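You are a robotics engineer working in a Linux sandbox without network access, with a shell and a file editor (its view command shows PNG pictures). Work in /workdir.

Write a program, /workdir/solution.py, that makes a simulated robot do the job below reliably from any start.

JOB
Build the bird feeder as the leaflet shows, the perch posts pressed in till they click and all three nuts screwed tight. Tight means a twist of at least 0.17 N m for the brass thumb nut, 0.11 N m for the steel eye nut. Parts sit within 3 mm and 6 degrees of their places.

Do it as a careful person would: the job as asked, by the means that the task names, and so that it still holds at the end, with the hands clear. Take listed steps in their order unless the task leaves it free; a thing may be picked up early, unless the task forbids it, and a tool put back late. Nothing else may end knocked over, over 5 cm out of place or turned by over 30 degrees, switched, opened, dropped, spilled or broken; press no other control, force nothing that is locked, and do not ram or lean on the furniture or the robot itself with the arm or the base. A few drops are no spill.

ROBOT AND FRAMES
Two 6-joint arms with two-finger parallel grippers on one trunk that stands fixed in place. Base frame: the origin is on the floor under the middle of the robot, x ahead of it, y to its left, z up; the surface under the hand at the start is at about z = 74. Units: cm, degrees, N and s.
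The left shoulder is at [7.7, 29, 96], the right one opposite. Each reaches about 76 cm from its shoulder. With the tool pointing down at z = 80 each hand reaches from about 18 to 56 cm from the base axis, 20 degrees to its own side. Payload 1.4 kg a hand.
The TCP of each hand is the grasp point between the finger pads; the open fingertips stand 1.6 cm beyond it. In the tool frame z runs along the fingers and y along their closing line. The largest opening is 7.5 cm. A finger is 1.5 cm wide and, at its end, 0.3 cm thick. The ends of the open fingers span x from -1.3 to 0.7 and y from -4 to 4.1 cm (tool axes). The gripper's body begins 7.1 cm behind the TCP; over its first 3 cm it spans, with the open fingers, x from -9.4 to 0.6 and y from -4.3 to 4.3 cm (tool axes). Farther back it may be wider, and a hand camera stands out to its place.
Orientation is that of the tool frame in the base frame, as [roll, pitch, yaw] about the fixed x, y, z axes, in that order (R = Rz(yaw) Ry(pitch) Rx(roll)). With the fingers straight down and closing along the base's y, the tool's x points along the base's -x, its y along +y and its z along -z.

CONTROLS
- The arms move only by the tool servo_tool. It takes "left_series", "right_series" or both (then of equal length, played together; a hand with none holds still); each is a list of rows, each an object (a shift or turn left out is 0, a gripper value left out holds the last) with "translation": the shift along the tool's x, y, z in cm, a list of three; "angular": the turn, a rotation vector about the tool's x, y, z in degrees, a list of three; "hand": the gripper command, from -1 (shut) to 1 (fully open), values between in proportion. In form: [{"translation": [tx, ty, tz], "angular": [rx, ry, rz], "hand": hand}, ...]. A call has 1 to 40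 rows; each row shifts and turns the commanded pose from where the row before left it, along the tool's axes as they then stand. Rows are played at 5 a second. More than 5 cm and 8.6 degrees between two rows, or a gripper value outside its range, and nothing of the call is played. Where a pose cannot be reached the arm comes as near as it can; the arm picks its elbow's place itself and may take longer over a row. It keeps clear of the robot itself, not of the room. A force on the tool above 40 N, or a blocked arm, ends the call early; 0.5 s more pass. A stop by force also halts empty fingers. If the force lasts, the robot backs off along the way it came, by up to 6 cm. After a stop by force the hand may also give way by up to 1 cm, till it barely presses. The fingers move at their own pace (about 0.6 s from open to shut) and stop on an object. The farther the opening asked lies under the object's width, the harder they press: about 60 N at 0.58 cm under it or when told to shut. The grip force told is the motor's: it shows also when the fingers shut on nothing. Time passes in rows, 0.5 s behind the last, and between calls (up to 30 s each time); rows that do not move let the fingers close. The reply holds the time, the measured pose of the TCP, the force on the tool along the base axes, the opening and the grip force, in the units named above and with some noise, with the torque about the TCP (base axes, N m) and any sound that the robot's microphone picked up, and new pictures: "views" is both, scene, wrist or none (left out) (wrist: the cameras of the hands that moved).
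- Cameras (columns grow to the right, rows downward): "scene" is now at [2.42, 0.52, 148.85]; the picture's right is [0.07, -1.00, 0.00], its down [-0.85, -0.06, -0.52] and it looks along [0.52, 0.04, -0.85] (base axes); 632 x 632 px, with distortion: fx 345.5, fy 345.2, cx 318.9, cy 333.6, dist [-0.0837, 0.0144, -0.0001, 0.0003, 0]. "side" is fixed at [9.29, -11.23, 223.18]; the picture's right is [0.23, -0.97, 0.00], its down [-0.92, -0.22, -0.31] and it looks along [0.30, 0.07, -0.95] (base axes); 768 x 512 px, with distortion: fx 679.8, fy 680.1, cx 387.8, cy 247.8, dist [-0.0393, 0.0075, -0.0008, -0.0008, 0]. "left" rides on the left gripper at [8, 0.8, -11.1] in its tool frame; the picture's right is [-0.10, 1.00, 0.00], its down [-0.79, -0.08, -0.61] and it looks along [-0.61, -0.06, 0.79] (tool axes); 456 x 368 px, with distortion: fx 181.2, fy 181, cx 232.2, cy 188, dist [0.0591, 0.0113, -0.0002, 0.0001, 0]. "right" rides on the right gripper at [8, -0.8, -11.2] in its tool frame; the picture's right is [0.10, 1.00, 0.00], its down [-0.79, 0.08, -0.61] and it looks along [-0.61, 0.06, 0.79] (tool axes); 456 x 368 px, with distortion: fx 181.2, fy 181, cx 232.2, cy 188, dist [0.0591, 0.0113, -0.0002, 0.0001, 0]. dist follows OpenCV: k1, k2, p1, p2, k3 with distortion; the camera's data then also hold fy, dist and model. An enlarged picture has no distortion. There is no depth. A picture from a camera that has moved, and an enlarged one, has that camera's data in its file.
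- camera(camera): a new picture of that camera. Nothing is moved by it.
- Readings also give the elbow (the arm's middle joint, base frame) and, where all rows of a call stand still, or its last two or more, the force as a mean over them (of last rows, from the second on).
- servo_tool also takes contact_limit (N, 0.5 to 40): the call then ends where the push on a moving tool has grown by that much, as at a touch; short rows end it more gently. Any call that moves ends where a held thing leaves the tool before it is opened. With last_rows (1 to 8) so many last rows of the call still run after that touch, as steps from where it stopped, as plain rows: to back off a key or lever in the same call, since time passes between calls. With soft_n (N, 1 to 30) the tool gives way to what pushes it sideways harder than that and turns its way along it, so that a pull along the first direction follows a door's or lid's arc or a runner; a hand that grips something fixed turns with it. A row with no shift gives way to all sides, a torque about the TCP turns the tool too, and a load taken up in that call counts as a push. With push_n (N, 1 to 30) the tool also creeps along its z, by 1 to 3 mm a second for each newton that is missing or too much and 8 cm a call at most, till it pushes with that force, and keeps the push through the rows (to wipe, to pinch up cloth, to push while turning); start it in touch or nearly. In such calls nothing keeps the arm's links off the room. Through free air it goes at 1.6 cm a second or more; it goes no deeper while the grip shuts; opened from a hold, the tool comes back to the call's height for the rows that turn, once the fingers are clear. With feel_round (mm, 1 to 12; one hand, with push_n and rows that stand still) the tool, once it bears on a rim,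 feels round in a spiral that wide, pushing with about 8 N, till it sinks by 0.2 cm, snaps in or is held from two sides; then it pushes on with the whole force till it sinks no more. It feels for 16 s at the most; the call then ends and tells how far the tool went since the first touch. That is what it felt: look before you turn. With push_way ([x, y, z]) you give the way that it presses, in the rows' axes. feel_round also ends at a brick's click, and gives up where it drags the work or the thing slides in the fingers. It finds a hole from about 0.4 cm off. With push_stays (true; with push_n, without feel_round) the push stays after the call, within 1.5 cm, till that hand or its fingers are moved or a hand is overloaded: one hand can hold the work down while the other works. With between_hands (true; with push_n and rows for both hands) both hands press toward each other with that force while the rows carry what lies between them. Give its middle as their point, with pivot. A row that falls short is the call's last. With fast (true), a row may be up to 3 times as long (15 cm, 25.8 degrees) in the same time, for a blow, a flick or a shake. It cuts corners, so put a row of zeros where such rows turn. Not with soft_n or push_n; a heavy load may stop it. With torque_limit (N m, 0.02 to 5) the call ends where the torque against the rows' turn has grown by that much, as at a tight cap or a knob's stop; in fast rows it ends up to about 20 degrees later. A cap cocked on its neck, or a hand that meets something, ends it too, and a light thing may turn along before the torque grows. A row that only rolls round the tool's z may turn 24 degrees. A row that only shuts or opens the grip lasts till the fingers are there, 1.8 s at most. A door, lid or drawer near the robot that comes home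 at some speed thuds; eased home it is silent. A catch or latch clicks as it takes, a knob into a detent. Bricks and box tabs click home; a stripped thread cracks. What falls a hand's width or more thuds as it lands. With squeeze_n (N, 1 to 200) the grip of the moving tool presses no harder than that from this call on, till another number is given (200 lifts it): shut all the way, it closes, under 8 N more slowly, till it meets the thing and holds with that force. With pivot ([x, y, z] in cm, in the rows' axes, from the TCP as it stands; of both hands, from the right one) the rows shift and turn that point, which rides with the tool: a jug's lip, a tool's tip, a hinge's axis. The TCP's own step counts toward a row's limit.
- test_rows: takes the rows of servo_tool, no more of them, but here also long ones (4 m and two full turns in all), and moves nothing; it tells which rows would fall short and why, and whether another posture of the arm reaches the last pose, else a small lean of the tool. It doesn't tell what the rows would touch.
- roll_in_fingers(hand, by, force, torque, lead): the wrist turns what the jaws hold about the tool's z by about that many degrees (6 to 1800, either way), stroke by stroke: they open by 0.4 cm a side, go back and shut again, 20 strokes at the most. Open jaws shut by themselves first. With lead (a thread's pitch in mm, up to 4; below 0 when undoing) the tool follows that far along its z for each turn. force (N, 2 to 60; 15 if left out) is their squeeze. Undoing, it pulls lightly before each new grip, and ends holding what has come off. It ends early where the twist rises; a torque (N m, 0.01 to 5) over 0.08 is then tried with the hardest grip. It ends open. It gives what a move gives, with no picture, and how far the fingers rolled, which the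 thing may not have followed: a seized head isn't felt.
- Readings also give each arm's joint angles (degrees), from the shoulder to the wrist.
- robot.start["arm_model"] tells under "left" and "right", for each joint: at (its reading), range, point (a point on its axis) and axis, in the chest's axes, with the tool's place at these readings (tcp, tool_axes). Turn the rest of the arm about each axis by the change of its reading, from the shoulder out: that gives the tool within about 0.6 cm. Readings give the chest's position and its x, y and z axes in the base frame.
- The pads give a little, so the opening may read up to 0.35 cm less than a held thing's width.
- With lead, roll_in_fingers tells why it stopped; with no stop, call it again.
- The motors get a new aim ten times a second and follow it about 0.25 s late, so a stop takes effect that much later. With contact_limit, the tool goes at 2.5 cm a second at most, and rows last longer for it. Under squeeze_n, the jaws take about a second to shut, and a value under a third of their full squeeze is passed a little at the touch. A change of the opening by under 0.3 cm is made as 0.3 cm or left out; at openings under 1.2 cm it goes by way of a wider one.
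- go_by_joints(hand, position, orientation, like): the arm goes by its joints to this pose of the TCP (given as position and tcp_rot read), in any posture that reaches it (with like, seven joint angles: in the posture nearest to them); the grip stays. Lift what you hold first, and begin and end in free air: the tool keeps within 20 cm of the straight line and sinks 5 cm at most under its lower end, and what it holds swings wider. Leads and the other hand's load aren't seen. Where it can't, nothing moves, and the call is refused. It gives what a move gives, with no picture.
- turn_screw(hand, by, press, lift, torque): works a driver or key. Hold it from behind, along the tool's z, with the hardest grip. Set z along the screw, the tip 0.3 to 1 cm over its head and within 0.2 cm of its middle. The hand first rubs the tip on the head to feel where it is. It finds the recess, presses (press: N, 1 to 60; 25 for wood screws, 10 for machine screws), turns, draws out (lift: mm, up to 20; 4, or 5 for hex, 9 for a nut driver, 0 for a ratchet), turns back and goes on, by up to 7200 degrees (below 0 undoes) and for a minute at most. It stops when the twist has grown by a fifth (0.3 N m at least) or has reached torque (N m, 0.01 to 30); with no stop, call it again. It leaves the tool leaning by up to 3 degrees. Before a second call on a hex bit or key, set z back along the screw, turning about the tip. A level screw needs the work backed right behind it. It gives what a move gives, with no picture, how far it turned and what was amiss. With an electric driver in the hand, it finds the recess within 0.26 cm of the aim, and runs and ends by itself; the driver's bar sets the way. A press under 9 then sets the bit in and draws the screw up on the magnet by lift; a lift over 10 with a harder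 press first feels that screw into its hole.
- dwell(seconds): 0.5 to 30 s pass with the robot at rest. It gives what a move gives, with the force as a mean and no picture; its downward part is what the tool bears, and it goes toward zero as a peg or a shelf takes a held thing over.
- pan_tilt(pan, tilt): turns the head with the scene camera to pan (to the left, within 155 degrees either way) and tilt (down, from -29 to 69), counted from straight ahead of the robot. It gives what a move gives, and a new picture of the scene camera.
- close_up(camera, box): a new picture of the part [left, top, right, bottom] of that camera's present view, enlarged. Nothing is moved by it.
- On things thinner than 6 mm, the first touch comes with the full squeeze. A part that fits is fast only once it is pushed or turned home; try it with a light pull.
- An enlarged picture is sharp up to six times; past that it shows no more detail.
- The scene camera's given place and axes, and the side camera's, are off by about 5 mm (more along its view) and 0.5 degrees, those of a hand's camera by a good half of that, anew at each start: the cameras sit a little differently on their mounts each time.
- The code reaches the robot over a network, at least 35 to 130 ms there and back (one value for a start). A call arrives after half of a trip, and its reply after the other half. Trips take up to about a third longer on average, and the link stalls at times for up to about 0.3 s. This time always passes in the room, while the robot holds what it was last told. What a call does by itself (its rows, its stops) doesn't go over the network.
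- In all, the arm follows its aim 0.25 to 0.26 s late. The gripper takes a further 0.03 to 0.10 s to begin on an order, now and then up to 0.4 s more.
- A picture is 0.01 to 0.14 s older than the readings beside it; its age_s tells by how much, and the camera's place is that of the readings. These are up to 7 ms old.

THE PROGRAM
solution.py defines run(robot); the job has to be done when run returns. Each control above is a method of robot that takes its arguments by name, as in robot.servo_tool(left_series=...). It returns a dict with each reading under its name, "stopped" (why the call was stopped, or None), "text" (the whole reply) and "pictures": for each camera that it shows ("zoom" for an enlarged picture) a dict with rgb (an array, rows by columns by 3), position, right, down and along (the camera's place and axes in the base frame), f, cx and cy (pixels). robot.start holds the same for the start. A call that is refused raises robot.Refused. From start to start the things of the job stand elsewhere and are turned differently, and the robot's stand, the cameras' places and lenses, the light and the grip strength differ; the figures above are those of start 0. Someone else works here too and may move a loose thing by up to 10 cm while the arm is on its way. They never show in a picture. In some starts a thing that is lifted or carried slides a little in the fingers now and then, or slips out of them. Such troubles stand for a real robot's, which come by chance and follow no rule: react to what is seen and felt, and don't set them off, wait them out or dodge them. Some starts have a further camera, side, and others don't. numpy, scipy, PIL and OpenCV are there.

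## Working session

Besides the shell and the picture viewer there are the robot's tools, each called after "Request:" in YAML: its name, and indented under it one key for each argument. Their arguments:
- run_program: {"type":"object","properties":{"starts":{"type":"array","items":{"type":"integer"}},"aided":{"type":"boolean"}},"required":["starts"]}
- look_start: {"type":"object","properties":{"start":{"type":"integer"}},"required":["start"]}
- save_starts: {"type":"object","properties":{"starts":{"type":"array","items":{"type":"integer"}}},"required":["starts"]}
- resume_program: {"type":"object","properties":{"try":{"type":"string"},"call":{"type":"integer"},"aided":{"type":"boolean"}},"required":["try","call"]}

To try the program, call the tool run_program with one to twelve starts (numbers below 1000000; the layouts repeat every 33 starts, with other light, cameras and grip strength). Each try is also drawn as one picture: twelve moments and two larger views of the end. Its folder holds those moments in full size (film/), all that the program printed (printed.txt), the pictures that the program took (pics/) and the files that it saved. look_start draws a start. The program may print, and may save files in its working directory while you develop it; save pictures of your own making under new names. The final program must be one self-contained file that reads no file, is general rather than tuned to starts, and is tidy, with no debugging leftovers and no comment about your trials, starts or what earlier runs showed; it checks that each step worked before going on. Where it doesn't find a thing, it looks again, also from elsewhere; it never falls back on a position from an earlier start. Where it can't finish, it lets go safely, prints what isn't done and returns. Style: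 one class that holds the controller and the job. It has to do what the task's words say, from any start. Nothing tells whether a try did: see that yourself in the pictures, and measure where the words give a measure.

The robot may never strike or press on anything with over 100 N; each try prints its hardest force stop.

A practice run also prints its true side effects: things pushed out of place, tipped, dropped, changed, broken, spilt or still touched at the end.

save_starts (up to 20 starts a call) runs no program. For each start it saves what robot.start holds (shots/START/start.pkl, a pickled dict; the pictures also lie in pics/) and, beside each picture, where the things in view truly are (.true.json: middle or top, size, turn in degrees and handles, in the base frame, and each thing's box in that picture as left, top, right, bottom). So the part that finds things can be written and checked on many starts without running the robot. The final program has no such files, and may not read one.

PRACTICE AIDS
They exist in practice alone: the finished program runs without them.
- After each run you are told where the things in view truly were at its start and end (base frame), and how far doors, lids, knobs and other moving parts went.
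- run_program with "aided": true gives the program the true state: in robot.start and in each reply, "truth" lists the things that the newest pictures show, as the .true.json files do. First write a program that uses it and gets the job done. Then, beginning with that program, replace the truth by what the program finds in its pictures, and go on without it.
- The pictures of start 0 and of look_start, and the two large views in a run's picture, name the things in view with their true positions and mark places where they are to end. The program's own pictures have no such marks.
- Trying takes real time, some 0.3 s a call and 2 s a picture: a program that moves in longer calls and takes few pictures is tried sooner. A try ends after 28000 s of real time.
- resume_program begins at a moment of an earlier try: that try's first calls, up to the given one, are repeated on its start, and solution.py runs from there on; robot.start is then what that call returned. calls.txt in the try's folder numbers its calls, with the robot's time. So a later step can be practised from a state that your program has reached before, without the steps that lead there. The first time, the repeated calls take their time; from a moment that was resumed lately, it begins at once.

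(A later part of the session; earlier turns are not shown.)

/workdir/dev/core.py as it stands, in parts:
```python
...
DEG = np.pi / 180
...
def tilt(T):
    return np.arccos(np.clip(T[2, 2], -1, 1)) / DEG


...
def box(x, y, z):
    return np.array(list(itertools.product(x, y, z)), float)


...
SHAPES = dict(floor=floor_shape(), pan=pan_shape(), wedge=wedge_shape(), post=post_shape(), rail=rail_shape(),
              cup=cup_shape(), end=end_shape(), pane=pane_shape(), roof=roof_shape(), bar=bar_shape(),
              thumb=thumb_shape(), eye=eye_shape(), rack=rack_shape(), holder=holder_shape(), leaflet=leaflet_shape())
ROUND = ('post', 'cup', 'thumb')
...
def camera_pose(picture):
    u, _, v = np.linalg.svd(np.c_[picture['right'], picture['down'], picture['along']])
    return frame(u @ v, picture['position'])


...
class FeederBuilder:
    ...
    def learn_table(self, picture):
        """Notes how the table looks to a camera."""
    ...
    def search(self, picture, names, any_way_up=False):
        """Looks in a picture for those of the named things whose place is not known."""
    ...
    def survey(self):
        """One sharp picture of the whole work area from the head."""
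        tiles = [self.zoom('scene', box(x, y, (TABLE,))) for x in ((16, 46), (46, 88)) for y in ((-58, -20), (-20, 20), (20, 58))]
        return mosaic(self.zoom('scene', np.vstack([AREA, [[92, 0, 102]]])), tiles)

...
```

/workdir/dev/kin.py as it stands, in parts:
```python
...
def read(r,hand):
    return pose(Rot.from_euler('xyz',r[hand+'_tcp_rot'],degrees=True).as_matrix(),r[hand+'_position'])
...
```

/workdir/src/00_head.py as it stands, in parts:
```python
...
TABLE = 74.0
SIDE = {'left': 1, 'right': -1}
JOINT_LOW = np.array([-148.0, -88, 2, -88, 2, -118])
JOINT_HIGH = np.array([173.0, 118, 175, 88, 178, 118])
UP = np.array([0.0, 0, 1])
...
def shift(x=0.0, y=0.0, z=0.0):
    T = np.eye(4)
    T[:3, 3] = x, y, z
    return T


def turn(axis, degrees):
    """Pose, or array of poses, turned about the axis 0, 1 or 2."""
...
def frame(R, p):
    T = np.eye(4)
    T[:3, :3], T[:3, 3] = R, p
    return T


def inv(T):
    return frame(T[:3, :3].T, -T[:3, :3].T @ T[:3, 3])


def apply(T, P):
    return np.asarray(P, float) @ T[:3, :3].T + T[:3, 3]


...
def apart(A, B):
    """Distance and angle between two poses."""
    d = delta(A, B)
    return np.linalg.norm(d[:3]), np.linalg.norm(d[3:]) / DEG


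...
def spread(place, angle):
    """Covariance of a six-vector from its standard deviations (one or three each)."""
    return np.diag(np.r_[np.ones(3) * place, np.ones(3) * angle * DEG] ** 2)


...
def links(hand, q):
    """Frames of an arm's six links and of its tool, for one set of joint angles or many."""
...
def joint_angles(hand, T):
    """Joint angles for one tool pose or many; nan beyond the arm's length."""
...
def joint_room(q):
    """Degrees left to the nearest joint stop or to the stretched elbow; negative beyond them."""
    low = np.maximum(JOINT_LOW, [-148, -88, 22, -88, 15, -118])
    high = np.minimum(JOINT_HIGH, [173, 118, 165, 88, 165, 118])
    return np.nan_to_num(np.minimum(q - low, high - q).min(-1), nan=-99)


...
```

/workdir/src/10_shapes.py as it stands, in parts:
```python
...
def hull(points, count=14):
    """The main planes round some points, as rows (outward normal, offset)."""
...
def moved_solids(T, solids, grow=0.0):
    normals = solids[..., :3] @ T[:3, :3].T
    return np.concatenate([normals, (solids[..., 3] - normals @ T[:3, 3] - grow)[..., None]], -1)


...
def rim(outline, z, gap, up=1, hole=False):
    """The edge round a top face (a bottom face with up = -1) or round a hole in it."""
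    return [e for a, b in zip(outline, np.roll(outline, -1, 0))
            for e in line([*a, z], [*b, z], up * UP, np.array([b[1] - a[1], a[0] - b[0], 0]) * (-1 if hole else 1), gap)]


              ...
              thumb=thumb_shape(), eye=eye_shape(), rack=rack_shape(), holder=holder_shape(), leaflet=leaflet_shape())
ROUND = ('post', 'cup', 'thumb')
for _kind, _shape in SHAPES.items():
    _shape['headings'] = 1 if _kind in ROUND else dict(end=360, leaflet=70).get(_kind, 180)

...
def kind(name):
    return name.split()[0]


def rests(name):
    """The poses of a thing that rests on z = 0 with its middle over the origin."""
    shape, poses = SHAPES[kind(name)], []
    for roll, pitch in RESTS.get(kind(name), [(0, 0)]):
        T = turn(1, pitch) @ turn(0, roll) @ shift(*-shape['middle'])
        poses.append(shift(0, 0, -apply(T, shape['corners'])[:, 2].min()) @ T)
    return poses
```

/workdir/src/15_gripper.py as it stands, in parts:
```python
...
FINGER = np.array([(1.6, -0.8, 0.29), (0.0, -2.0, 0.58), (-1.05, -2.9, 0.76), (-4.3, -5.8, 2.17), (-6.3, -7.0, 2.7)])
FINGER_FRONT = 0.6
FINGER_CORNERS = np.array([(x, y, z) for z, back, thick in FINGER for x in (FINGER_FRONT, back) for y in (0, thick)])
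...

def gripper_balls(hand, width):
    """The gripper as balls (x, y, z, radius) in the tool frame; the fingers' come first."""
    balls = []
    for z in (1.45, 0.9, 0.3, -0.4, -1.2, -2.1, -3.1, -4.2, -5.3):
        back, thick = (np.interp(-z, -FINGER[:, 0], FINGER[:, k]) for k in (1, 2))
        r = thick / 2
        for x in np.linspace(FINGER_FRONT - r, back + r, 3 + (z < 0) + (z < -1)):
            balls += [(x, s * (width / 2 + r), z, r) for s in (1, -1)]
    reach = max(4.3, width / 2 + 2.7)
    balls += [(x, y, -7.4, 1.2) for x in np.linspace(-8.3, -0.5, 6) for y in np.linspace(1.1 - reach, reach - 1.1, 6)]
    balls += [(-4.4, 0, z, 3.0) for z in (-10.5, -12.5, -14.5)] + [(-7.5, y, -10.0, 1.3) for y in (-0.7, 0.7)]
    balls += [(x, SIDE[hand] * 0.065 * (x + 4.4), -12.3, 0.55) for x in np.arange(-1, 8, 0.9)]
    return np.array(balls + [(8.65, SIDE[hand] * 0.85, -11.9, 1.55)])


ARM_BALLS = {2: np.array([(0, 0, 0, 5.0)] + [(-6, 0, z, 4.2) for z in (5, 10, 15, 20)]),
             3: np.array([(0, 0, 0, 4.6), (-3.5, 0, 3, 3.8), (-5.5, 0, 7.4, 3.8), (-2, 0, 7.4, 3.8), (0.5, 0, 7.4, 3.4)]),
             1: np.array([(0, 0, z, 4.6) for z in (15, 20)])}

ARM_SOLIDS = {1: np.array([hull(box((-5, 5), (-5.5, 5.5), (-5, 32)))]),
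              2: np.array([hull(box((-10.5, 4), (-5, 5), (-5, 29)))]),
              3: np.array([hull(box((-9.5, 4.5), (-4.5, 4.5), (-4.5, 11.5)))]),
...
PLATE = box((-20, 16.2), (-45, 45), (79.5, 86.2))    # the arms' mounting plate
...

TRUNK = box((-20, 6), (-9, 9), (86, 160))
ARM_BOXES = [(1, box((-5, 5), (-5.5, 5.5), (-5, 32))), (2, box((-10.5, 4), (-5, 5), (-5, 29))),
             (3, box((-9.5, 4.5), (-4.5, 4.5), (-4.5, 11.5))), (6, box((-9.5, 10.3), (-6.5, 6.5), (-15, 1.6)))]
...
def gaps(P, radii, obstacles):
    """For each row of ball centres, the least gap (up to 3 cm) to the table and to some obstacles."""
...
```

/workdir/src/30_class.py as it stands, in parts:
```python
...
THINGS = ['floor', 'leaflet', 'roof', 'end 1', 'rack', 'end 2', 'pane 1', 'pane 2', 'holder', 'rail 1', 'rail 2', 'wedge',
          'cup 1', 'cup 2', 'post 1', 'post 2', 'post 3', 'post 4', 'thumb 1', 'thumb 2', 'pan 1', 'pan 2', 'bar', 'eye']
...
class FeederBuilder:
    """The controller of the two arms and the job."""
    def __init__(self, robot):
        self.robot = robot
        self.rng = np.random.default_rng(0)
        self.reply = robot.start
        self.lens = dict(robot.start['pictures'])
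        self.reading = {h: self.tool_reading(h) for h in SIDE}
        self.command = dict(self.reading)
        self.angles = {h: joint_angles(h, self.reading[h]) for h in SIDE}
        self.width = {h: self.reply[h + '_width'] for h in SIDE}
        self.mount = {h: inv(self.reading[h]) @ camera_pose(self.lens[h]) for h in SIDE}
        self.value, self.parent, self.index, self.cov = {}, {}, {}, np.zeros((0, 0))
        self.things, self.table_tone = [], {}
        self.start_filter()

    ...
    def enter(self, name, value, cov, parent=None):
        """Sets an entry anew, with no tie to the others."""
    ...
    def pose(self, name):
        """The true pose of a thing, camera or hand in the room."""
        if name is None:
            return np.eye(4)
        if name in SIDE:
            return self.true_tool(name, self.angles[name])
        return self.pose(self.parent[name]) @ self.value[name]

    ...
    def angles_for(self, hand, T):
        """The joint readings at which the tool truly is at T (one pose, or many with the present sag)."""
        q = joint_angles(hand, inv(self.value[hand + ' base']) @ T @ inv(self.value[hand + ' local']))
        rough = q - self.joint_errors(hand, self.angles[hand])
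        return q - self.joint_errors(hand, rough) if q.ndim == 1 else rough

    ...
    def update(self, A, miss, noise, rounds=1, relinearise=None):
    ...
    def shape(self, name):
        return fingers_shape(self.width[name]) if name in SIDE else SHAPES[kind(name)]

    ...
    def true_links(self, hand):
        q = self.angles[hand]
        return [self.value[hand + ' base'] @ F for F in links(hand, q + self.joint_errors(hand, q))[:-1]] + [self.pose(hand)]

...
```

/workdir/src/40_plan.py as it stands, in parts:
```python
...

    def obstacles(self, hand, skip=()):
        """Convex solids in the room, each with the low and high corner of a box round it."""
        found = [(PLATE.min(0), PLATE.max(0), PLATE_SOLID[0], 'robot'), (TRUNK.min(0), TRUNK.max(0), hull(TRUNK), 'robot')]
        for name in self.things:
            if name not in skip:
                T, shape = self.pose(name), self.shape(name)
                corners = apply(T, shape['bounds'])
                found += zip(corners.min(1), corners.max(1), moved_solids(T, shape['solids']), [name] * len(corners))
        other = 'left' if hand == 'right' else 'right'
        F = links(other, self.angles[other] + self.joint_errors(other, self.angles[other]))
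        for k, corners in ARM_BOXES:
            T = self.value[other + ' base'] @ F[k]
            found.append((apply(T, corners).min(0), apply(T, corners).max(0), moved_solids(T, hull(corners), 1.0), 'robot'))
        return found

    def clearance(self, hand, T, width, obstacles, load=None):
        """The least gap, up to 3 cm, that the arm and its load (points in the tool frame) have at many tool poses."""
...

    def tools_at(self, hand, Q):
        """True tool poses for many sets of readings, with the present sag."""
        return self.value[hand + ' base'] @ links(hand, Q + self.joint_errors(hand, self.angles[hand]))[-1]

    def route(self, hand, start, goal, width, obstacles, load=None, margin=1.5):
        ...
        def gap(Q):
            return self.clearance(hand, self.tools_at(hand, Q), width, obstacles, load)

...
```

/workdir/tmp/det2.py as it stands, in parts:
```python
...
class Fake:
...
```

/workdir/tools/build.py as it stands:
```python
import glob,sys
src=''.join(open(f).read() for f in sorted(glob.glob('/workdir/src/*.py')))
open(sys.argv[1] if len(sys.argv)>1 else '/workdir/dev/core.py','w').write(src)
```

```bash
cd /workdir && python3 - <<'E'
import json
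T=json.load(open('tmp/truth20.json'))
for k,v in T.items():
    f=[t for t in v if t['name']=='feeder floor'][0]; e=[t['centre'][:2] for t in v if t['name']=='hopper end']; r=[t['centre'][:2] for t in v if 'roof' in t['name']]
    print(k,f['centre'][:2],f['yaw'],'ends',e,'roof',r)
E
python3 - <<'E'
s=open('/workdir/src/15_gripper.py').read()
a=s.index("def gripper_balls"); b=s.index("ARM_BALLS =")
s=s[:a]+'''def gripper_balls(hand, width):
    """The gripper as balls (x, y, z, radius) in the tool frame: the fingers', and the rest."""
    fingers = []
    for z in (1.45, 0.9, 0.3, -0.4, -1.2, -2.1, -3.1, -4.2, -5.3):
        back, thick = (np.interp(-z, -FINGER[:, 0], FINGER[:, k]) for k in (1, 2))
        r = thick / 2
        for x in np.linspace(FINGER_FRONT - r, back + r, 3 + (z < 0) + (z < -1)):
            fingers += [(x, s * (width / 2 + r), z, r) for s in (1, -1)]
    reach = max(4.3, width / 2 + 2.7)
    body = [(x, y, -7.4, 1.2) for x in np.linspace(-8.3, -0.5, 6) for y in np.linspace(1.1 - reach, reach - 1.1, 6)]
    body += [(-4.4, 0, z, 3.0) for z in (-10.5, -12.5, -14.5)] + [(-7.5, y, -10.0, 1.3) for y in (-0.7, 0.7)]
    body += [(x, SIDE[hand] * 0.065 * (x + 4.4), -12.3, 0.55) for x in np.arange(-1, 8, 0.9)]
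    return np.array(fingers), np.array(body + [(8.65, SIDE[hand] * 0.85, -11.9, 1.55)])


def carried(T, balls):
    """Where some balls are at each of many poses."""
    return balls[:, :3] @ T[:, :3, :3].transpose(0, 2, 1) + T[:, None, :3, 3]


'''+s[b:]
s=s.replace("TRUNK = box((-20, 6), (-9, 9), (86, 160))\n","ROBOT_BOXES = [PLATE + [0.6, 0, 0], box((-20, 6), (-9, 9), (86, 160))] + [box((0, 12), (24 * s, 36 * s), (86, 101)) for s in (1, -1)]\n")
open('/workdir/src/15_gripper.py','w').write(s)
s=open('/workdir/src/40_plan.py').read()
a=s.index("    def obstacles("); b=s.index("    def tools_at(")
s=s[:a]+'''    def obstacles(self, hand, skip=(), other_arm=True):
        """Convex solids in the room, each with the low and high corner of a box round it."""
        found = [(corners.min(0), corners.max(0), hull(corners), 'robot') for corners in ROBOT_BOXES]
        for name in self.things:
            if name not in skip:
                found += self.solids_at(name, self.pose(name))
        F = self.true_links(OTHER[hand])
        for k, corners in ARM_BOXES if other_arm else []:
            found.append((apply(F[k], corners).min(0) - 1, apply(F[k], corners).max(0) + 1, moved_solids(F[k], hull(corners), 1), 'robot'))
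        return found

    def solids_at(self, name, T):
        corners = apply(T, self.shape(name)['bounds'])
        return list(zip(corners.min(1), corners.max(1), moved_solids(T, self.shape(name)['solids']), [name] * len(corners)))

    def clearances(self, hand, T, width, obstacles, load=None):
        """The least gaps, up to 3 cm, at many tool poses: of the fingers with their load (points in the
        tool frame), and of the rest of the arm."""
        base = self.value[hand + ' base']
        F = [base @ f for f in links(hand, np.nan_to_num(joint_angles(hand, inv(base) @ T)))]
        fingers, body = gripper_balls(hand, width)
        fingers = fingers if load is None else np.vstack([fingers, np.c_[load, np.zeros(len(load))]])
        P = np.concatenate([carried(T, body)] + [carried(F[k], B) for k, B in ARM_BALLS.items()], 1)
        radii = np.concatenate([body[:, 3]] + [B[:, 3] for B in ARM_BALLS.values()])
        own = np.einsum('nki,nij->nkj', P[:, :len(body)] - F[1][:, None, :3, 3], F[1][:, :3, :3])
        own[..., 2] -= np.clip(own[..., 2], 0, 26.4)
        to_upper_arm = (np.linalg.norm(own, axis=2) - body[:, 3]).min(1) - 5.4
        return gaps(carried(T, fingers), fingers[:, 3], obstacles), np.minimum(gaps(P, radii, obstacles), to_upper_arm)

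'''+s[b:]
s=s.replace("return self.clearance(hand, self.tools_at(hand, Q), width, obstacles, load)","return np.minimum(*self.clearances(hand, self.tools_at(hand, Q), width, obstacles, load))")
open('/workdir/src/40_plan.py','w').write(s)
s=open('/workdir/src/00_head.py').read()
s=s.replace("JOINT_LOW =","OTHER = {'left': 'right', 'right': 'left'}\nJOINT_LOW =",1)
s=s.replace('''def inv(T):
    return frame(T[:3, :3].T, -T[:3, :3].T @ T[:3, 3])''','''def inv(T):
    return np.linalg.inv(T)''')
open('/workdir/src/00_head.py','w').write(s)
E
cat > /workdir/src/27_grips.py <<'E'


# ---------------------------------------------------------------- grips and places

def along(offsets, z, width, penalty):
    return [((u * s, 0, z), 1, width, penalty * u) for u in offsets for s in ((1, -1) if u else (1,))]


# Where each kind may be pinched: point, closing axis, width, and how much worse that is than the best.
GRIPS = dict(pan=along((0, 2, 3.5, 4.7), 1.45, 3.96, 0.1), wedge=along((0, 2, 3.5, 4.7), 1.35, 3.94, 0.12),
             post=[((0, 0, z), 0, 1.59, 0) for z in (1.75, 2.1)], rail=along((0, 2.5, 5), 0.6, 1.8, 0.15),
             cup=[((0, 0, 2.35), 0, 4.82, 0)], roof=along((0, 2), 5.15, 2.4, 0.4), bar=along((0, 2.5, 4.5), 0.5, 1.98, 0.15),
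             end=[((0, 0, 11.3), 0, 1.79, 0)] + [((0, y, 10), 0, 1.79, 0.2) for y in (2.6, -2.6)],
             pane=along((0, 2.5, 4.5), 6.8, 0.3, 0.12), thumb=[((0, 0, 0.95), 0, 2.46, 0)],
             eye=[((0, 0, 3.2), 1, 0.66, 0), ((0, 0, 2.69), 0, 3.22, 0.3)])

# For each kind: its places on the floor, the height on the part that fingers must stay above there,
# and the heights above the place at which it meets a hole, rod or groove.
PLACES = dict(pan=([shift(0, v, 0.9) for v in (4.9, -4.9)], 0.8, [0.8]), wedge=([shift(0, 0, 0.9)], 0.8, [0.8]),
              post=([shift(u, v, 0.94) for u in (10, -10) for v in (8.2, -8.2)], 0.78, [0.76]),
              rail=([shift(0, v, 3.71) for v in (8.2, -8.2)], 0, [1.28]),
              cup=([shift(u, 0, 0.9) for u in (11.8, -11.8)], 0.8, [0.8]),
              end=([turn(2, a) @ shift(-7.4, 0, 0.9) for a in (0, 180)], 1.4, [16.0, 0.8]),
              pane=([shift(0, v, 3.9) for v in (3.39, -3.39)], 1.4, [8.25]), roof=([shift(0, 0, 9.7)], 4.45, [3.5]),
              bar=([shift(0, 0, 15.2)], 0, [1.7]), thumb=([shift(u, 0, 16.0) for u in (7.4, -7.4)], 0, [0.9]),
              eye=([shift(0, 0, 16.0)], 0, [0.8]))


def alike(name):
    """The turns that leave a thing looking the same."""
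    return turn(2, np.arange(0, 360, 15 if kind(name) in ROUND else SHAPES[kind(name)]['headings']))


def grasps(name, planes):
    """Tool poses in a part's frame, each as deep as some planes (normal, height) under the fingers allow;
    with their widths and costs."""
    found = []
    for point, axis, width, cost in GRIPS[kind(name)]:
        y = np.eye(3)[axis]
        sides = alike(name) if kind(name) in ROUND else turn(2, [0, 180])
        G = (shift(*point) @ sides @ frame(np.c_[np.cross(y, -UP), y, -UP], np.zeros(3)))[:, None] @ turn(1, np.arange(0, 360, 5))
        G = (G @ shift(0.1, 0, 0)).reshape(-1, 4, 4)
        back = np.full(len(G), 0.2)
        for normal, height in planes:
            lowest = (carried(G, FINGER_CORNERS * [1, 0, 1]) @ normal).min(1)
            down = -G[:, :3, 2] @ normal
            level = np.abs(G[:, :3, 1] @ normal) < 0.13
            back = np.where((down > 0.4) & level, np.maximum(back, (height + 0.15 - lowest) / np.maximum(down, 0.1)), 9)
        G[:, :3, 3] -= G[:, :3, 2] * back[:, None]
        found += [(g, width, cost + 0.8 * b) for g, b in zip(G, back) if b < 1.5]
    return [np.array(column) for column in zip(*found)] or [np.zeros((0, 4, 4)), np.zeros(0), np.zeros(0)]


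def ground_under(T, height=TABLE):
    """A level plane of the room as (normal, height) in the frame of a thing at T."""
    return T[2, :3], height - T[2, 3]
E
cat > /workdir/src/45_choose.py <<'E'

    # ------------------------------------------------------------ choosing hand, grip and place

    def reach_cost(self, hand, T, lifts):
        """How awkward many tool poses are, with the same ones raised; infinite out of reach."""
        room = np.min([joint_room(self.angles_for(hand, shift(0, 0, z) @ T)) for z in lifts], 0)
        return np.where(room > 2.5, np.maximum(14 - room, 0) ** 2 / 60 + 1.6 * (1 + T[..., 2, 2]), np.inf)

    def crowding_cost(self, hand, T, width, obstacles, lifts):
        """How tight it is at many tool poses and above them; infinite where the arm has no room."""
        gaps_found = np.array([self.clearances(hand, shift(0, 0, z) @ T, width, obstacles) for z in lifts])
        fingers, body = gaps_found.min(0)
        return np.where((fingers > 0.06) & (body > 0.35), np.maximum(1.6 - body, 0) ** 2 + 4 * np.maximum(0.13 - fingers, 0), np.inf)

    def best_move(self, name, source, targets, rise, plane, limit=np.inf):
        """The best way to take a part from one pose to any of some others, or None."""
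        G, widths, costs = grasps(name, [ground_under(source), plane])
        options = []
        for hand in SIDE:
            start = costs + self.reach_cost(hand, source @ G, (0, 4))
            i = np.flatnonzero(np.isfinite(start))
            total = start[i, None] + self.reach_cost(hand, targets[None] @ G[i, None], (0, rise + 1.5))
            options += [(total[a, b], hand, i[a], b) for a, b in zip(*np.nonzero(total < limit))]
        options.sort()
        best, at_source, around = None, {}, {}
        for first in range(0, len(options), 60):
            if options[first][0] >= limit:
                break
            for hand, width in {(o[1], widths[o[2]]) for o in options[first:first + 60]}:
                batch = [o for o in options[first:first + 60] if o[1] == hand and widths[o[2]] == width]
                others = around.setdefault(hand, around.get(hand) or self.obstacles(hand, [name], False))
                fresh = sorted({o[2] for o in batch if (hand, o[2]) not in at_source})
                if fresh:
                    crowding = self.crowding_cost(hand, source @ G[fresh], width + 1.0, others + self.solids_at(name, source), (0, 1.5, 4))
                    at_source.update(zip([(hand, g) for g in fresh], crowding))
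                batch = [o for o in batch if o[0] + at_source[hand, o[2]] < limit]
                if batch:
                    T = np.array([targets[o[3]] @ G[o[2]] for o in batch])
                    for o, crowding in zip(batch, self.crowding_cost(hand, T, width + 0.45, others, (0, 1.5, max(4, rise / 2), rise + 1.5))):
                        if o[0] + at_source[hand, o[2]] + crowding < limit:
                            limit = o[0] + at_source[hand, o[2]] + crowding
                            best = dict(name=name, hand=hand, grasp=G[o[2]], width=width, target=targets[o[3]], cost=limit)
        return best

    def free_places(self, name):
        """The places on the floor that a part of this kind may still go to."""
        taken = [self.seat[n] for n in self.seat if kind(n) == kind(name)]
        return [T for T in PLACES[kind(name)][0] if all(apart(T, other)[0] > 1 for other in taken)]

    def best_fitting(self, name, source, limit=np.inf):
        """The best way to take a part from a pose to a place on the floor, or None."""
        _, keep_above, rises = PLACES[kind(name)]
        targets = np.concatenate([self.pose('floor') @ T @ alike(name) for T in self.free_places(name)])
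        return self.best_move(name, source, targets, rises[0], (UP, keep_above), limit)
E
cd /workdir && sed -i "s/self.things, self.table_tone = \[\], {}/self.things, self.table_tone, self.seat = [], {}, {}/" src/30_class.py && python3 tools/build.py && cat > tmp/plan1.py <<'E'
import sys; sys.argv=[sys.argv[0],'q']+sys.argv[1:]; exec(open('/workdir/tmp/det2.py').read().split('ims=[]')[0])
import os
ORDER=['pan','pan','wedge']+['post']*4+['rail']*2+['cup']*2+['end']*2+['pane']*2+['roof','bar','thumb','thumb','eye']
def load(st):
    f=f'/workdir/tmp/state{st}.pkl'
    R=Fake(st); b=FeederBuilder(R)
    if os.path.exists(f): b.__dict__.update(pickle.load(open(f,'rb'))); return b
    b.lens['scene']=R.p; b.enter('scene',camera_pose(R.p),spread((.5,.5,.9),.5))
    for h in SIDE: b.angles[h]=np.array([-95.,-25,115,80,90,0])
    M=b.survey(); b.learn_table(M); b.search(M,THINGS)
    pickle.dump({k:b.__dict__[k] for k in ('value','parent','index','cov','things','angles')},open(f,'wb')); return b
if __name__=='__main__':
  for st in map(int,sys.argv[2:]):
    b=load(st); out=[]
    for k in ORDER:
        names=[n for n in b.things if kind(n)==k and n not in b.seat]
        if not names: continue
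        t0=time.time(); plans=[b.best_fitting(n,b.pose(n)) for n in names]; ok=[p for p in plans if p]
        if ok:
            p=min(ok,key=lambda p:p['cost']); n=p['name']; T=p['target']; tool=T@p['grasp']
            out.append('%s %s %.1f lean %+.0f (%.1fs)'%(k,p['hand'][0],p['cost'],np.degrees(np.arcsin(-tool[2,0])),time.time()-t0))
        else:
            n=names[0]; T=b.pose('floor')@b.free_places(n)[0]; out.append('%s NONE %s (%.1fs)'%(k,np.round(b.pose(n)[:2,3]),time.time()-t0))
        b.seat[n]=inv(b.pose('floor'))@T; b.value[n]=b.seat[n]; b.parent[n]='floor'
    print(st,np.round(b.pose('floor')[:2,3]),' | '.join(out))
E
python3 tmp/plan1.py 8 3 0
```

```text
0 [53.6, 11.2] 88.0 ends [[56.6, -11.3], [57.6, -32.4]] roof [[69.1, 41.5]]
1 [37.6, 0.6] -91.0 ends [[47.1, -22.7], [47.4, -43.9]] roof [[60.7, 27.7]]
2 [42.8, 15.1] -82.0 ends [[52.7, -8.2], [52.7, -29.4]] roof [[57.0, 47.6]]
3 [38.0, -2.0] -90.0 ends [[47.7, -23.2], [47.7, -44.4]] roof [[44.7, 28.3]]
4 [48.5, 5.5] -90.0 ends [[56.9, -15.9], [57.6, -37.1]] roof [[60.0, 38.3]]
5 [47.5, 5.5] -94.0 ends [[57.7, -18.2], [57.7, -39.4]] roof [[59.9, 44.0]]
6 [53.0, 3.0] -90.0 ends [[64.8, -18.3], [65.6, -39.5]] roof [[71.7, 40.8]]
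7 [37.4, 5.7] -92.0 ends [[47.4, -16.9], [47.8, -38.1]] roof [[51.9, 38.2]]
8 [42.5, 3.3] -92.0 ends [[51.8, -17.8], [51.5, -39.0]] roof [[53.0, 30.3]]
9 [48.6, 10.4] -89.0 ends [[56.4, -10.8], [56.9, -32.0]] roof [[64.4, 45.0]]
10 [42.4, 1.5] -94.0 ends [[47.6, -17.9], [46.3, -39.1]] roof [[49.6, 40.3]]
11 [43.9, -1.1] -94.0 ends [[54.2, -22.3], [55.3, -43.5]] roof [[44.0, 45.0]]
12 [66.7, 10.4] 92.0 ends [[68.6, -11.2], [69.0, -32.3]] roof [[64.4, 47.2]]
13 [47.0, -0.3] -99.0 ends [[53.2, -21.4], [53.6, -42.6]] roof [[67.0, 36.4]]
14 [49.3, 1.9] -88.0 ends [[59.4, -18.4], [57.7, -39.5]] roof [[60.5, 37.7]]
15 [50.4, 4.2] -88.0 ends [[57.0, -18.6], [56.4, -39.8]] roof [[60.4, 39.9]]
16 [45.7, 2.9] 177.0 ends [[52.7, -13.2], [52.7, -34.4]] roof [[51.6, 42.2]]
17 [46.8, 0.0] 9.0 ends [[53.2, -25.1], [52.7, -46.3]] roof [[51.2, 33.1]]
18 [43.0, -2.0] -90.0 ends [[53.1, -22.4], [54.0, -43.6]] roof [[51.7, 38.0]]
19 [49.2, 4.0] -88.0 ends [[56.1, -19.4], [56.3, -40.6]] roof [[59.6, 40.0]]
8 [43.  4.] pan r 1.2 lean +10 (0.1s) | pan r 2.0 lean +25 (0.1s) | wedge NONE [28. 11.] (0.1s) | post l 2.0 lean -45 (0.1s) | post NONE [ 28. -36.] (0.1s) | post NONE [61. -6.] (0.0s) | post NONE [ 64. -20.] (0.0s) | rail l 1.0 lean +0 (0.1s) | rail l 1.2 lean +15 (0.0s) | cup r 0.7 lean +5 (1.5s) | cup NONE [ 63. -38.] (0.1s) | end r 0.6 lean +29 (0.1s) | end r 1.8 lean +49 (0.0s) | pane r 0.4 lean +20 (0.1s) | pane r 1.3 lean +40 (0.0s) | roof l 1.1 lean +15 (0.0s) | bar l 1.3 lean +15 (0.0s) | thumb r 0.8 lean -10 (0.1s) | thumb r 1.5 lean +35 (0.1s) | eye NONE [ 35. -20.] (0.0s)
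3 [37. -2.] pan NONE [20. -9.] (0.2s) | pan NONE [ 20. -23.] (0.1s) | wedge NONE [22.  7.] (0.1s) | post r 3.5 lean -50 (0.1s) | post NONE [ 66. -25.] (0.0s) | rail l 1.0 lean +5 (0.0s) | cup r 0.2 lean +0 (0.1s) | cup r 0.5 lean -21 (0.2s) | end r 0.4 lean +19 (0.0s) | end r 0.8 lean +34 (0.0s) | pane r 0.3 lean +15 (0.1s) | pane r 0.3 lean +15 (0.0s) | roof l 1.1 lean +15 (0.0s) | bar l 1.6 lean +15 (0.0s) | thumb r 0.6 lean +0 (0.1s) | thumb r 1.0 lean +19 (0.0s) | eye NONE [ 52. -19.] (0.0s)
0 [53. 11.] pan l 1.2 lean +10 (0.1s) | pan NONE [ 34. -17.] (0.0s) | wedge NONE [37. 14.] (0.1s) | post l 0.4 lean -0 (0.2s) | post NONE [ 68. -41.] (0.0s) | post NONE [ 66. -23.] (0.0s) | post NONE [67.  5.] (0.0s) | rail l 1.2 lean +0 (0.1s) | rail NONE [43. 40.] (0.0s) | cup r 1.5 lean +40 (1.2s) | cup NONE [ 46. -30.] (0.0s) | end r 1.8 lean +54 (0.0s) | end l 2.2 lean +54 (0.0s) | pane r 1.9 lean +55 (0.0s) | pane NONE [ 60. -22.] (0.0s) | roof l 3.6 lean +40 (0.0s) | bar l 3.3 lean -20 (0.0s) | thumb l 0.9 lean +14 (0.1s) | thumb r 1.6 lean +35 (0.0s) | eye NONE [ 40. -31.] (0.0s)
```

```bash
cd /workdir && cat > src/45_choose.py <<'E'

    # ------------------------------------------------------------ choosing hand, grip and place

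    def reach_cost(self, hand, T, lifts):
        """How awkward many tool poses are, with the same ones raised; infinite out of reach."""
        room = np.min([joint_room(self.angles_for(hand, shift(0, 0, z) @ T)) for z in lifts], 0)
        return np.where(room > 3, np.maximum(14 - room, 0) ** 2 / 60 + 1.6 * (1 + T[..., 2, 2]), np.inf)

    def crowding_cost(self, hand, T, width, obstacles, lifts):
        """How tight it is at many tool poses and above them; infinite where the arm has no room."""
        fingers, body = np.min([self.clearances(hand, shift(0, 0, z) @ T, width, obstacles) for z in lifts], 0)
        return np.where((fingers > 0.06) & (body > 0.35), np.maximum(1.6 - body, 0) ** 2 + 4 * np.maximum(0.13 - fingers, 0), np.inf)

    def best_move(self, name, source, targets, rise, plane, extra=0.0, limit=np.inf, memo=None, lean=90):
        """The best way to take a part from one pose to any of some others, or None.  `memo` keeps what
        holds for all sources of one attitude."""
        memo = {} if memo is None else memo
        if not memo:
            memo['grasps'] = grasps(name, [ground_under(source), plane])
            for hand in SIDE:
                T = targets[None] @ memo['grasps'][0][:, None]
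                memo[hand] = np.where(T[..., 2, 2] < -np.cos(lean * DEG), self.reach_cost(hand, T, (0, rise + 1.5)) + extra, np.inf)
                memo[hand, 'around'] = self.obstacles(hand, [name], False)
        G, widths, costs = memo['grasps']
        options, best, at_source = [], None, {}
        for hand in SIDE:
            total = (costs + self.reach_cost(hand, source @ G, (0, 4)))[:, None] + memo[hand]
            options += [(total[g, t], hand, g, t) for g, t in zip(*np.nonzero(total < limit))]
        options.sort()
        while options:
            hand, width = options[0][1], widths[options[0][2]]
            batch = [o for o in options[:80] if o[1] == hand and widths[o[2]] == width]
            fresh = sorted({o[2] for o in batch if (hand, o[2]) not in at_source})
            if fresh:
                around = memo[hand, 'around'] + self.solids_at(name, source)
                at_source.update(zip([(hand, g) for g in fresh], self.crowding_cost(hand, source @ G[fresh], width + 1, around, (0, 1.5, 4))))
            fresh = [o[1:] for o in batch if o[0] + at_source[o[1:3]] < limit and o[1:] not in memo]
            if fresh:
                T = np.array([targets[t] @ G[g] for _, g, t in fresh])
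                memo.update(zip(fresh, self.crowding_cost(hand, T, width + 0.45, memo[hand, 'around'], (0, 1.5, max(4, rise / 2), rise + 1.5))))
            for o in batch:
                cost = o[0] + at_source[o[1:3]] + memo.get(o[1:], np.inf)
                if cost < limit:
                    limit, best = cost, dict(name=name, hand=hand, grasp=G[o[2]], width=width, target=targets[o[3]], cost=cost)
            options = [o for o in options if o[0] + at_source.get(o[1:3], 0) < limit and o not in batch]
        return best

    def free_places(self, name):
        """The places on the floor that a part of this kind may still go to."""
        taken = [self.seat[n] for n in self.seat if kind(n) == kind(name)]
        return [T for T in PLACES[kind(name)][0] if all(apart(T, other)[0] > 1 for other in taken)]

    def best_fitting(self, name, source, **options):
        """The best way to take a part from a pose to a place on the floor, or None."""
        _, keep_above, rises = PLACES[kind(name)]
        tips = [shift(0, 0, 0.17) @ turn(0, a) for a in (5, -5)] if name == 'wedge' else [np.eye(4)]
        targets = np.concatenate([self.pose('floor') @ T @ tip @ alike(name) for T in self.free_places(name) for tip in tips])
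        return self.best_move(name, source, targets, rises[0], (UP, keep_above), lean=16 if kind(name) in NUTS else 90, **options)

    def room_at(self, name, T):
        """How far a thing at T stays from the others and from the rim of the area where things lay."""
        points = apply(T, self.shape(name)['edges'][::6, :3])
        if min(cv2.pointPolygonTest(self.table, (float(x), float(y)), True) for x, y, _ in points[::4]) < -1:
            return -1.0
        points[:, 2] = TABLE + 0.3
        others = [o for n in self.things if n != name for o in self.solids_at(n, self.pose(n))]
        return gaps(points[None] + 3 * UP, np.zeros(len(points)), [(a + 3 * UP, b + 3 * UP, moved_solids(shift(0, 0, 3), S), n) for a, b, S, n in others])[0]

    def free_spots(self, name, count):
        """Well spread places on the table with room round them, those nearest to the robot's middle first."""
        grid = np.array(list(itertools.product(range(26, 66, 2), range(-44, 46, 2))), float)
        probes = np.c_[grid, np.full(len(grid), TABLE + 0.3)]
        room = np.array([cv2.pointPolygonTest(self.table, tuple(p), True) + 2 for p in grid.tolist()])
        for other in self.things:
            if other != name:
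                outline = cv2.convexHull(apply(self.pose(other), self.shape(other)['corners'])[:, :2].astype(np.float32))
                room = np.minimum(room, [-cv2.pointPolygonTest(outline, tuple(p), True) for p in grid.tolist()])
        room -= min(self.shape(name)['size'][:2]) / 2
        worth = np.minimum(room, 6) - 0.08 * np.linalg.norm(grid - [30, 0], axis=1)
        spots = []
        for k in np.argsort(-worth):
            if room[k] > 1 and len(spots) < count and all(np.linalg.norm(grid[k] - p) > 7 for p in spots):
                spots.append(grid[k])
        return spots

    def best_detour(self, name, limit=np.inf):
        """The best way to put a part down where another grip or the other hand can take it to its place."""
        best, spots, upright = None, self.free_spots(name, 14), kind(name) in ROUND
        for rest in rests(name)[:2 if name == 'eye' else 1][::-1][:1]:
            memo, targets, extra = {}, [], []
            turns = 1 if upright and tilt(rest) < 5 else 180 // 20 if tilt(rest) < 5 and kind(name) != 'end' else 360 // 20
            for (x, y), yaw in itertools.product(spots, 20 * np.arange(turns)):
                T = shift(x, y, TABLE) @ turn(2, yaw) @ rest
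                onward = self.best_fitting(name, T, limit=min([limit] + [e + 1.5 for e in extra]), memo=memo) if self.room_at(name, T) > 0.8 else None
                if onward:
                    same = alike(name) if tilt(rest) < 5 or not upright else np.eye(4)[None]
                    targets += [P for P in T @ same if abs(apply(P, self.shape(name)['corners'])[:, 2].min() - TABLE) < 0.1]
                    extra += [onward['cost']] * (len(targets) - len(extra))
            if targets:
                best = self.best_move(name, self.pose(name), np.array(targets), 1, ground_under(rest, 0), np.array(extra), limit) or best
        return best
E
python3 - <<'E'
s=open('/workdir/src/45_choose.py').read()
a=s.index("    def room_at("); b=s.index("    def best_detour(")
s=s[:a]+'''    def footprint(self, name, T):
        return cv2.convexHull(apply(T, self.shape(name)['corners'])[:, :2].astype(np.float32))

    def room_map(self, skip):
        """For each square centimetre (x, y + 100), how far it lies from things and from the table's rim."""
        free = np.zeros((120, 200), np.uint8)
        cv2.fillConvexPoly(free, np.round(self.table[..., ::-1] + [100, 0]).astype(np.int32), 1)
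        free = cv2.dilate(free, np.ones((3, 3), np.uint8))
        for name in self.things:
            if name not in skip:
                cv2.fillConvexPoly(free, np.round(self.footprint(name, self.pose(name))[..., ::-1] + [100, 0]).astype(np.int32), 0)
        return cv2.distanceTransform(free, cv2.DIST_L2, 5) - 0.5

    def room_at(self, room, name, T):
        x, y = np.round(apply(T, self.shape(name)['edges'][::3, :3])[:, :2] + [0, 100]).astype(int).T
        return room[np.clip(x, 0, 119), np.clip(y, 0, 199)].min()

    def free_spots(self, room, name, count):
        """Well spread places on the table with room round them, those nearest to the robot's middle first."""
        grid = np.array(list(itertools.product(range(26, 66), range(-44, 45))))
        spare = room[grid[:, 0], grid[:, 1] + 100] - min(self.shape(name)['size'][:2]) / 2
        spots = []
        for k in np.argsort(0.1 * np.linalg.norm(grid - [30, 0], axis=1) - np.minimum(spare, 5)):
            if spare[k] > 1 and len(spots) < count and all(np.linalg.norm(grid[k] - p) > 7 for p in spots):
                spots.append(grid[k])
        return spots

    def best_detour(self, name, limit=np.inf):
        """The best way to put a part down where another grip or the other hand can take it to its place."""
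        rest, room = rests(name)[name == 'eye'], self.room_map([name])
        standing = tilt(rest) < 5
        memo, targets, extra = {}, [], []
        for (x, y), yaw in itertools.product(self.free_spots(room, name, 14), range(0, self.shape(name)['headings'] if standing else 360, 20)):
            T = shift(x, y, TABLE) @ turn(2, yaw) @ rest
            if self.room_at(room, name, T) > 1:
                onward = self.best_fitting(name, T, limit=min([limit] + [e + 1.5 for e in extra]), memo=memo)
                if onward:
                    targets += list(T @ (alike(name) if standing else turn(2, [0, 180])))
                    extra += [onward['cost']] * (len(targets) - len(extra))
        if not targets:
            return None
        return self.best_move(name, self.pose(name), np.array(targets), 1, None, np.array(extra), limit)
'''
s=s.replace("grasps(name, [ground_under(source), plane])","grasps(name, [ground_under(source), plane or ground_under(targets[0])])")
s=s.replace("targets += list(T @ (alike(name) if standing else turn(2, [0, 180])))","targets += list(T @ alike(name)) if standing else [T]")
open('/workdir/src/45_choose.py','w').write(s)
s=open('/workdir/src/10_shapes.py').read()
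s=s.replace("ROUND = ('post', 'cup', 'thumb')\n","ROUND = ('post', 'cup', 'thumb')\nNUTS = ('thumb', 'eye')\n")
open('/workdir/src/10_shapes.py','w').write(s)
s=open('/workdir/tmp/plan1.py').read()
s=s.replace("b=load(st); out=[]","b=load(st); out=[]; b.table=cv2.convexHull(np.vstack([b.footprint(n,b.pose(n)) for n in b.things]))")
s=s.replace("""        if ok:
""","""        if not ok:
            d=b.best_detour(names[0])
            if d:
                b.value[names[0]]=d['target']; b.parent[names[0]]=None; ok=[b.best_fitting(names[0],d['target'])]; out.append('via %s %s %.1f'%(d['hand'][0],np.round(d['target'][:2,3]),d['cost']))
        if ok:
""")
open('/workdir/tmp/plan1.py','w').write(s)
E
python3 tools/build.py; python3 tmp/plan1.py 8 3 0 5
```

```text
8 [43.  4.] pan r 1.2 lean +10 (0.1s) | pan r 2.0 lean +25 (0.0s) | wedge l 2.0 lean +0 (0.1s) | post l 2.0 lean -45 (0.1s) | via r [ 31. -25.] 2.8 | post r 2.0 lean +55 (4.2s) | post NONE [61. -6.] (3.8s) | post NONE [ 64. -20.] (3.0s) | rail l 1.0 lean +0 (0.1s) | rail l 1.2 lean +15 (0.0s) | cup r 0.7 lean +5 (1.5s) | via r [28.  0.] 0.7 | cup l 0.2 lean -0 (2.1s) | end r 0.6 lean +29 (0.0s) | end r 1.8 lean +49 (0.0s) | pane r 0.4 lean +20 (0.1s) | pane r 1.3 lean +40 (0.0s) | roof l 1.1 lean +15 (0.0s) | bar l 1.3 lean +15 (0.0s) | thumb r 0.8 lean -10 (0.2s) | via r [28.  0.] 1.3 | thumb l 0.7 lean +0 (0.8s) | eye NONE [ 35. -20.] (0.8s)
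3 [37. -2.] pan NONE [20. -9.] (1.3s) | pan NONE [ 20. -23.] (1.0s) | via l [55. 13.] 6.6 | wedge l 2.1 lean +20 (1.0s) | post r 3.5 lean -50 (0.1s) | post NONE [ 66. -25.] (3.6s) | rail l 1.0 lean +5 (0.0s) | cup r 0.2 lean +0 (0.2s) | cup r 0.5 lean -21 (0.2s) | end r 0.4 lean +19 (0.0s) | end r 0.8 lean +34 (0.0s) | pane r 0.3 lean +15 (0.1s) | pane r 0.3 lean +15 (0.0s) | roof l 1.1 lean +15 (0.0s) | bar l 1.6 lean +15 (0.0s) | thumb r 0.6 lean +0 (0.2s) | thumb r 1.0 lean +15 (0.1s) | eye NONE [ 52. -19.] (0.9s)
0 [53. 11.] pan l 1.2 lean +10 (0.1s) | via l [51. 42.] 4.9 | pan l 4.3 lean -30 (0.3s) | wedge l 2.2 lean +20 (0.1s) | post l 0.4 lean -0 (0.5s) | via r [34.  2.] 3.8 | post l 2.0 lean +54 (2.9s) | post NONE [ 66. -23.] (2.4s) | post NONE [67.  5.] (1.6s) | rail l 1.2 lean +0 (0.1s) | rail NONE [43. 40.] (0.1s) | cup r 1.5 lean +40 (1.2s) | via r [34.  0.] 0.3 | cup l 0.2 lean -0 (1.3s) | end r 1.8 lean +54 (0.0s) | end l 2.2 lean +54 (0.0s) | pane r 1.9 lean +55 (0.0s) | pane NONE [ 60. -22.] (0.6s) | roof l 3.6 lean +40 (0.0s) | bar l 3.3 lean -20 (0.0s) | thumb l 0.9 lean +14 (0.2s) | thumb NONE [ 34. -39.] (0.1s) | eye NONE [ 40. -31.] (0.3s)
5 [47.  6.] pan l 1.2 lean +10 (0.1s) | pan NONE [ 40. -46.] (0.4s) | wedge l 2.0 lean +10 (0.1s) | via r [33. -9.] 2.8 | post r 2.0 lean +54 (4.6s) | via r [33. -9.] 3.8 | post r 2.0 lean +54 (4.1s) | via r [31. -2.] 3.1 | post l 2.0 lean -45 (3.7s) | post NONE [ 65. -46.] (3.2s) | rail l 1.0 lean +5 (0.1s) | rail l 1.2 lean -15 (0.0s) | cup r 0.2 lean -0 (0.3s) | cup l 0.2 lean -5 (0.1s) | end r 0.7 lean +35 (0.0s) | end r 2.9 lean +65 (0.0s) | pane r 1.2 lean +35 (0.0s) | pane NONE [ 60. -28.] (0.7s) | roof l 1.4 lean -25 (0.0s) | bar l 1.4 lean -15 (0.0s) | thumb r 1.5 lean -15 (0.2s) | thumb NONE [61.  3.] (1.4s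) | eye NONE [ 77. -16.] (0.8s)
```

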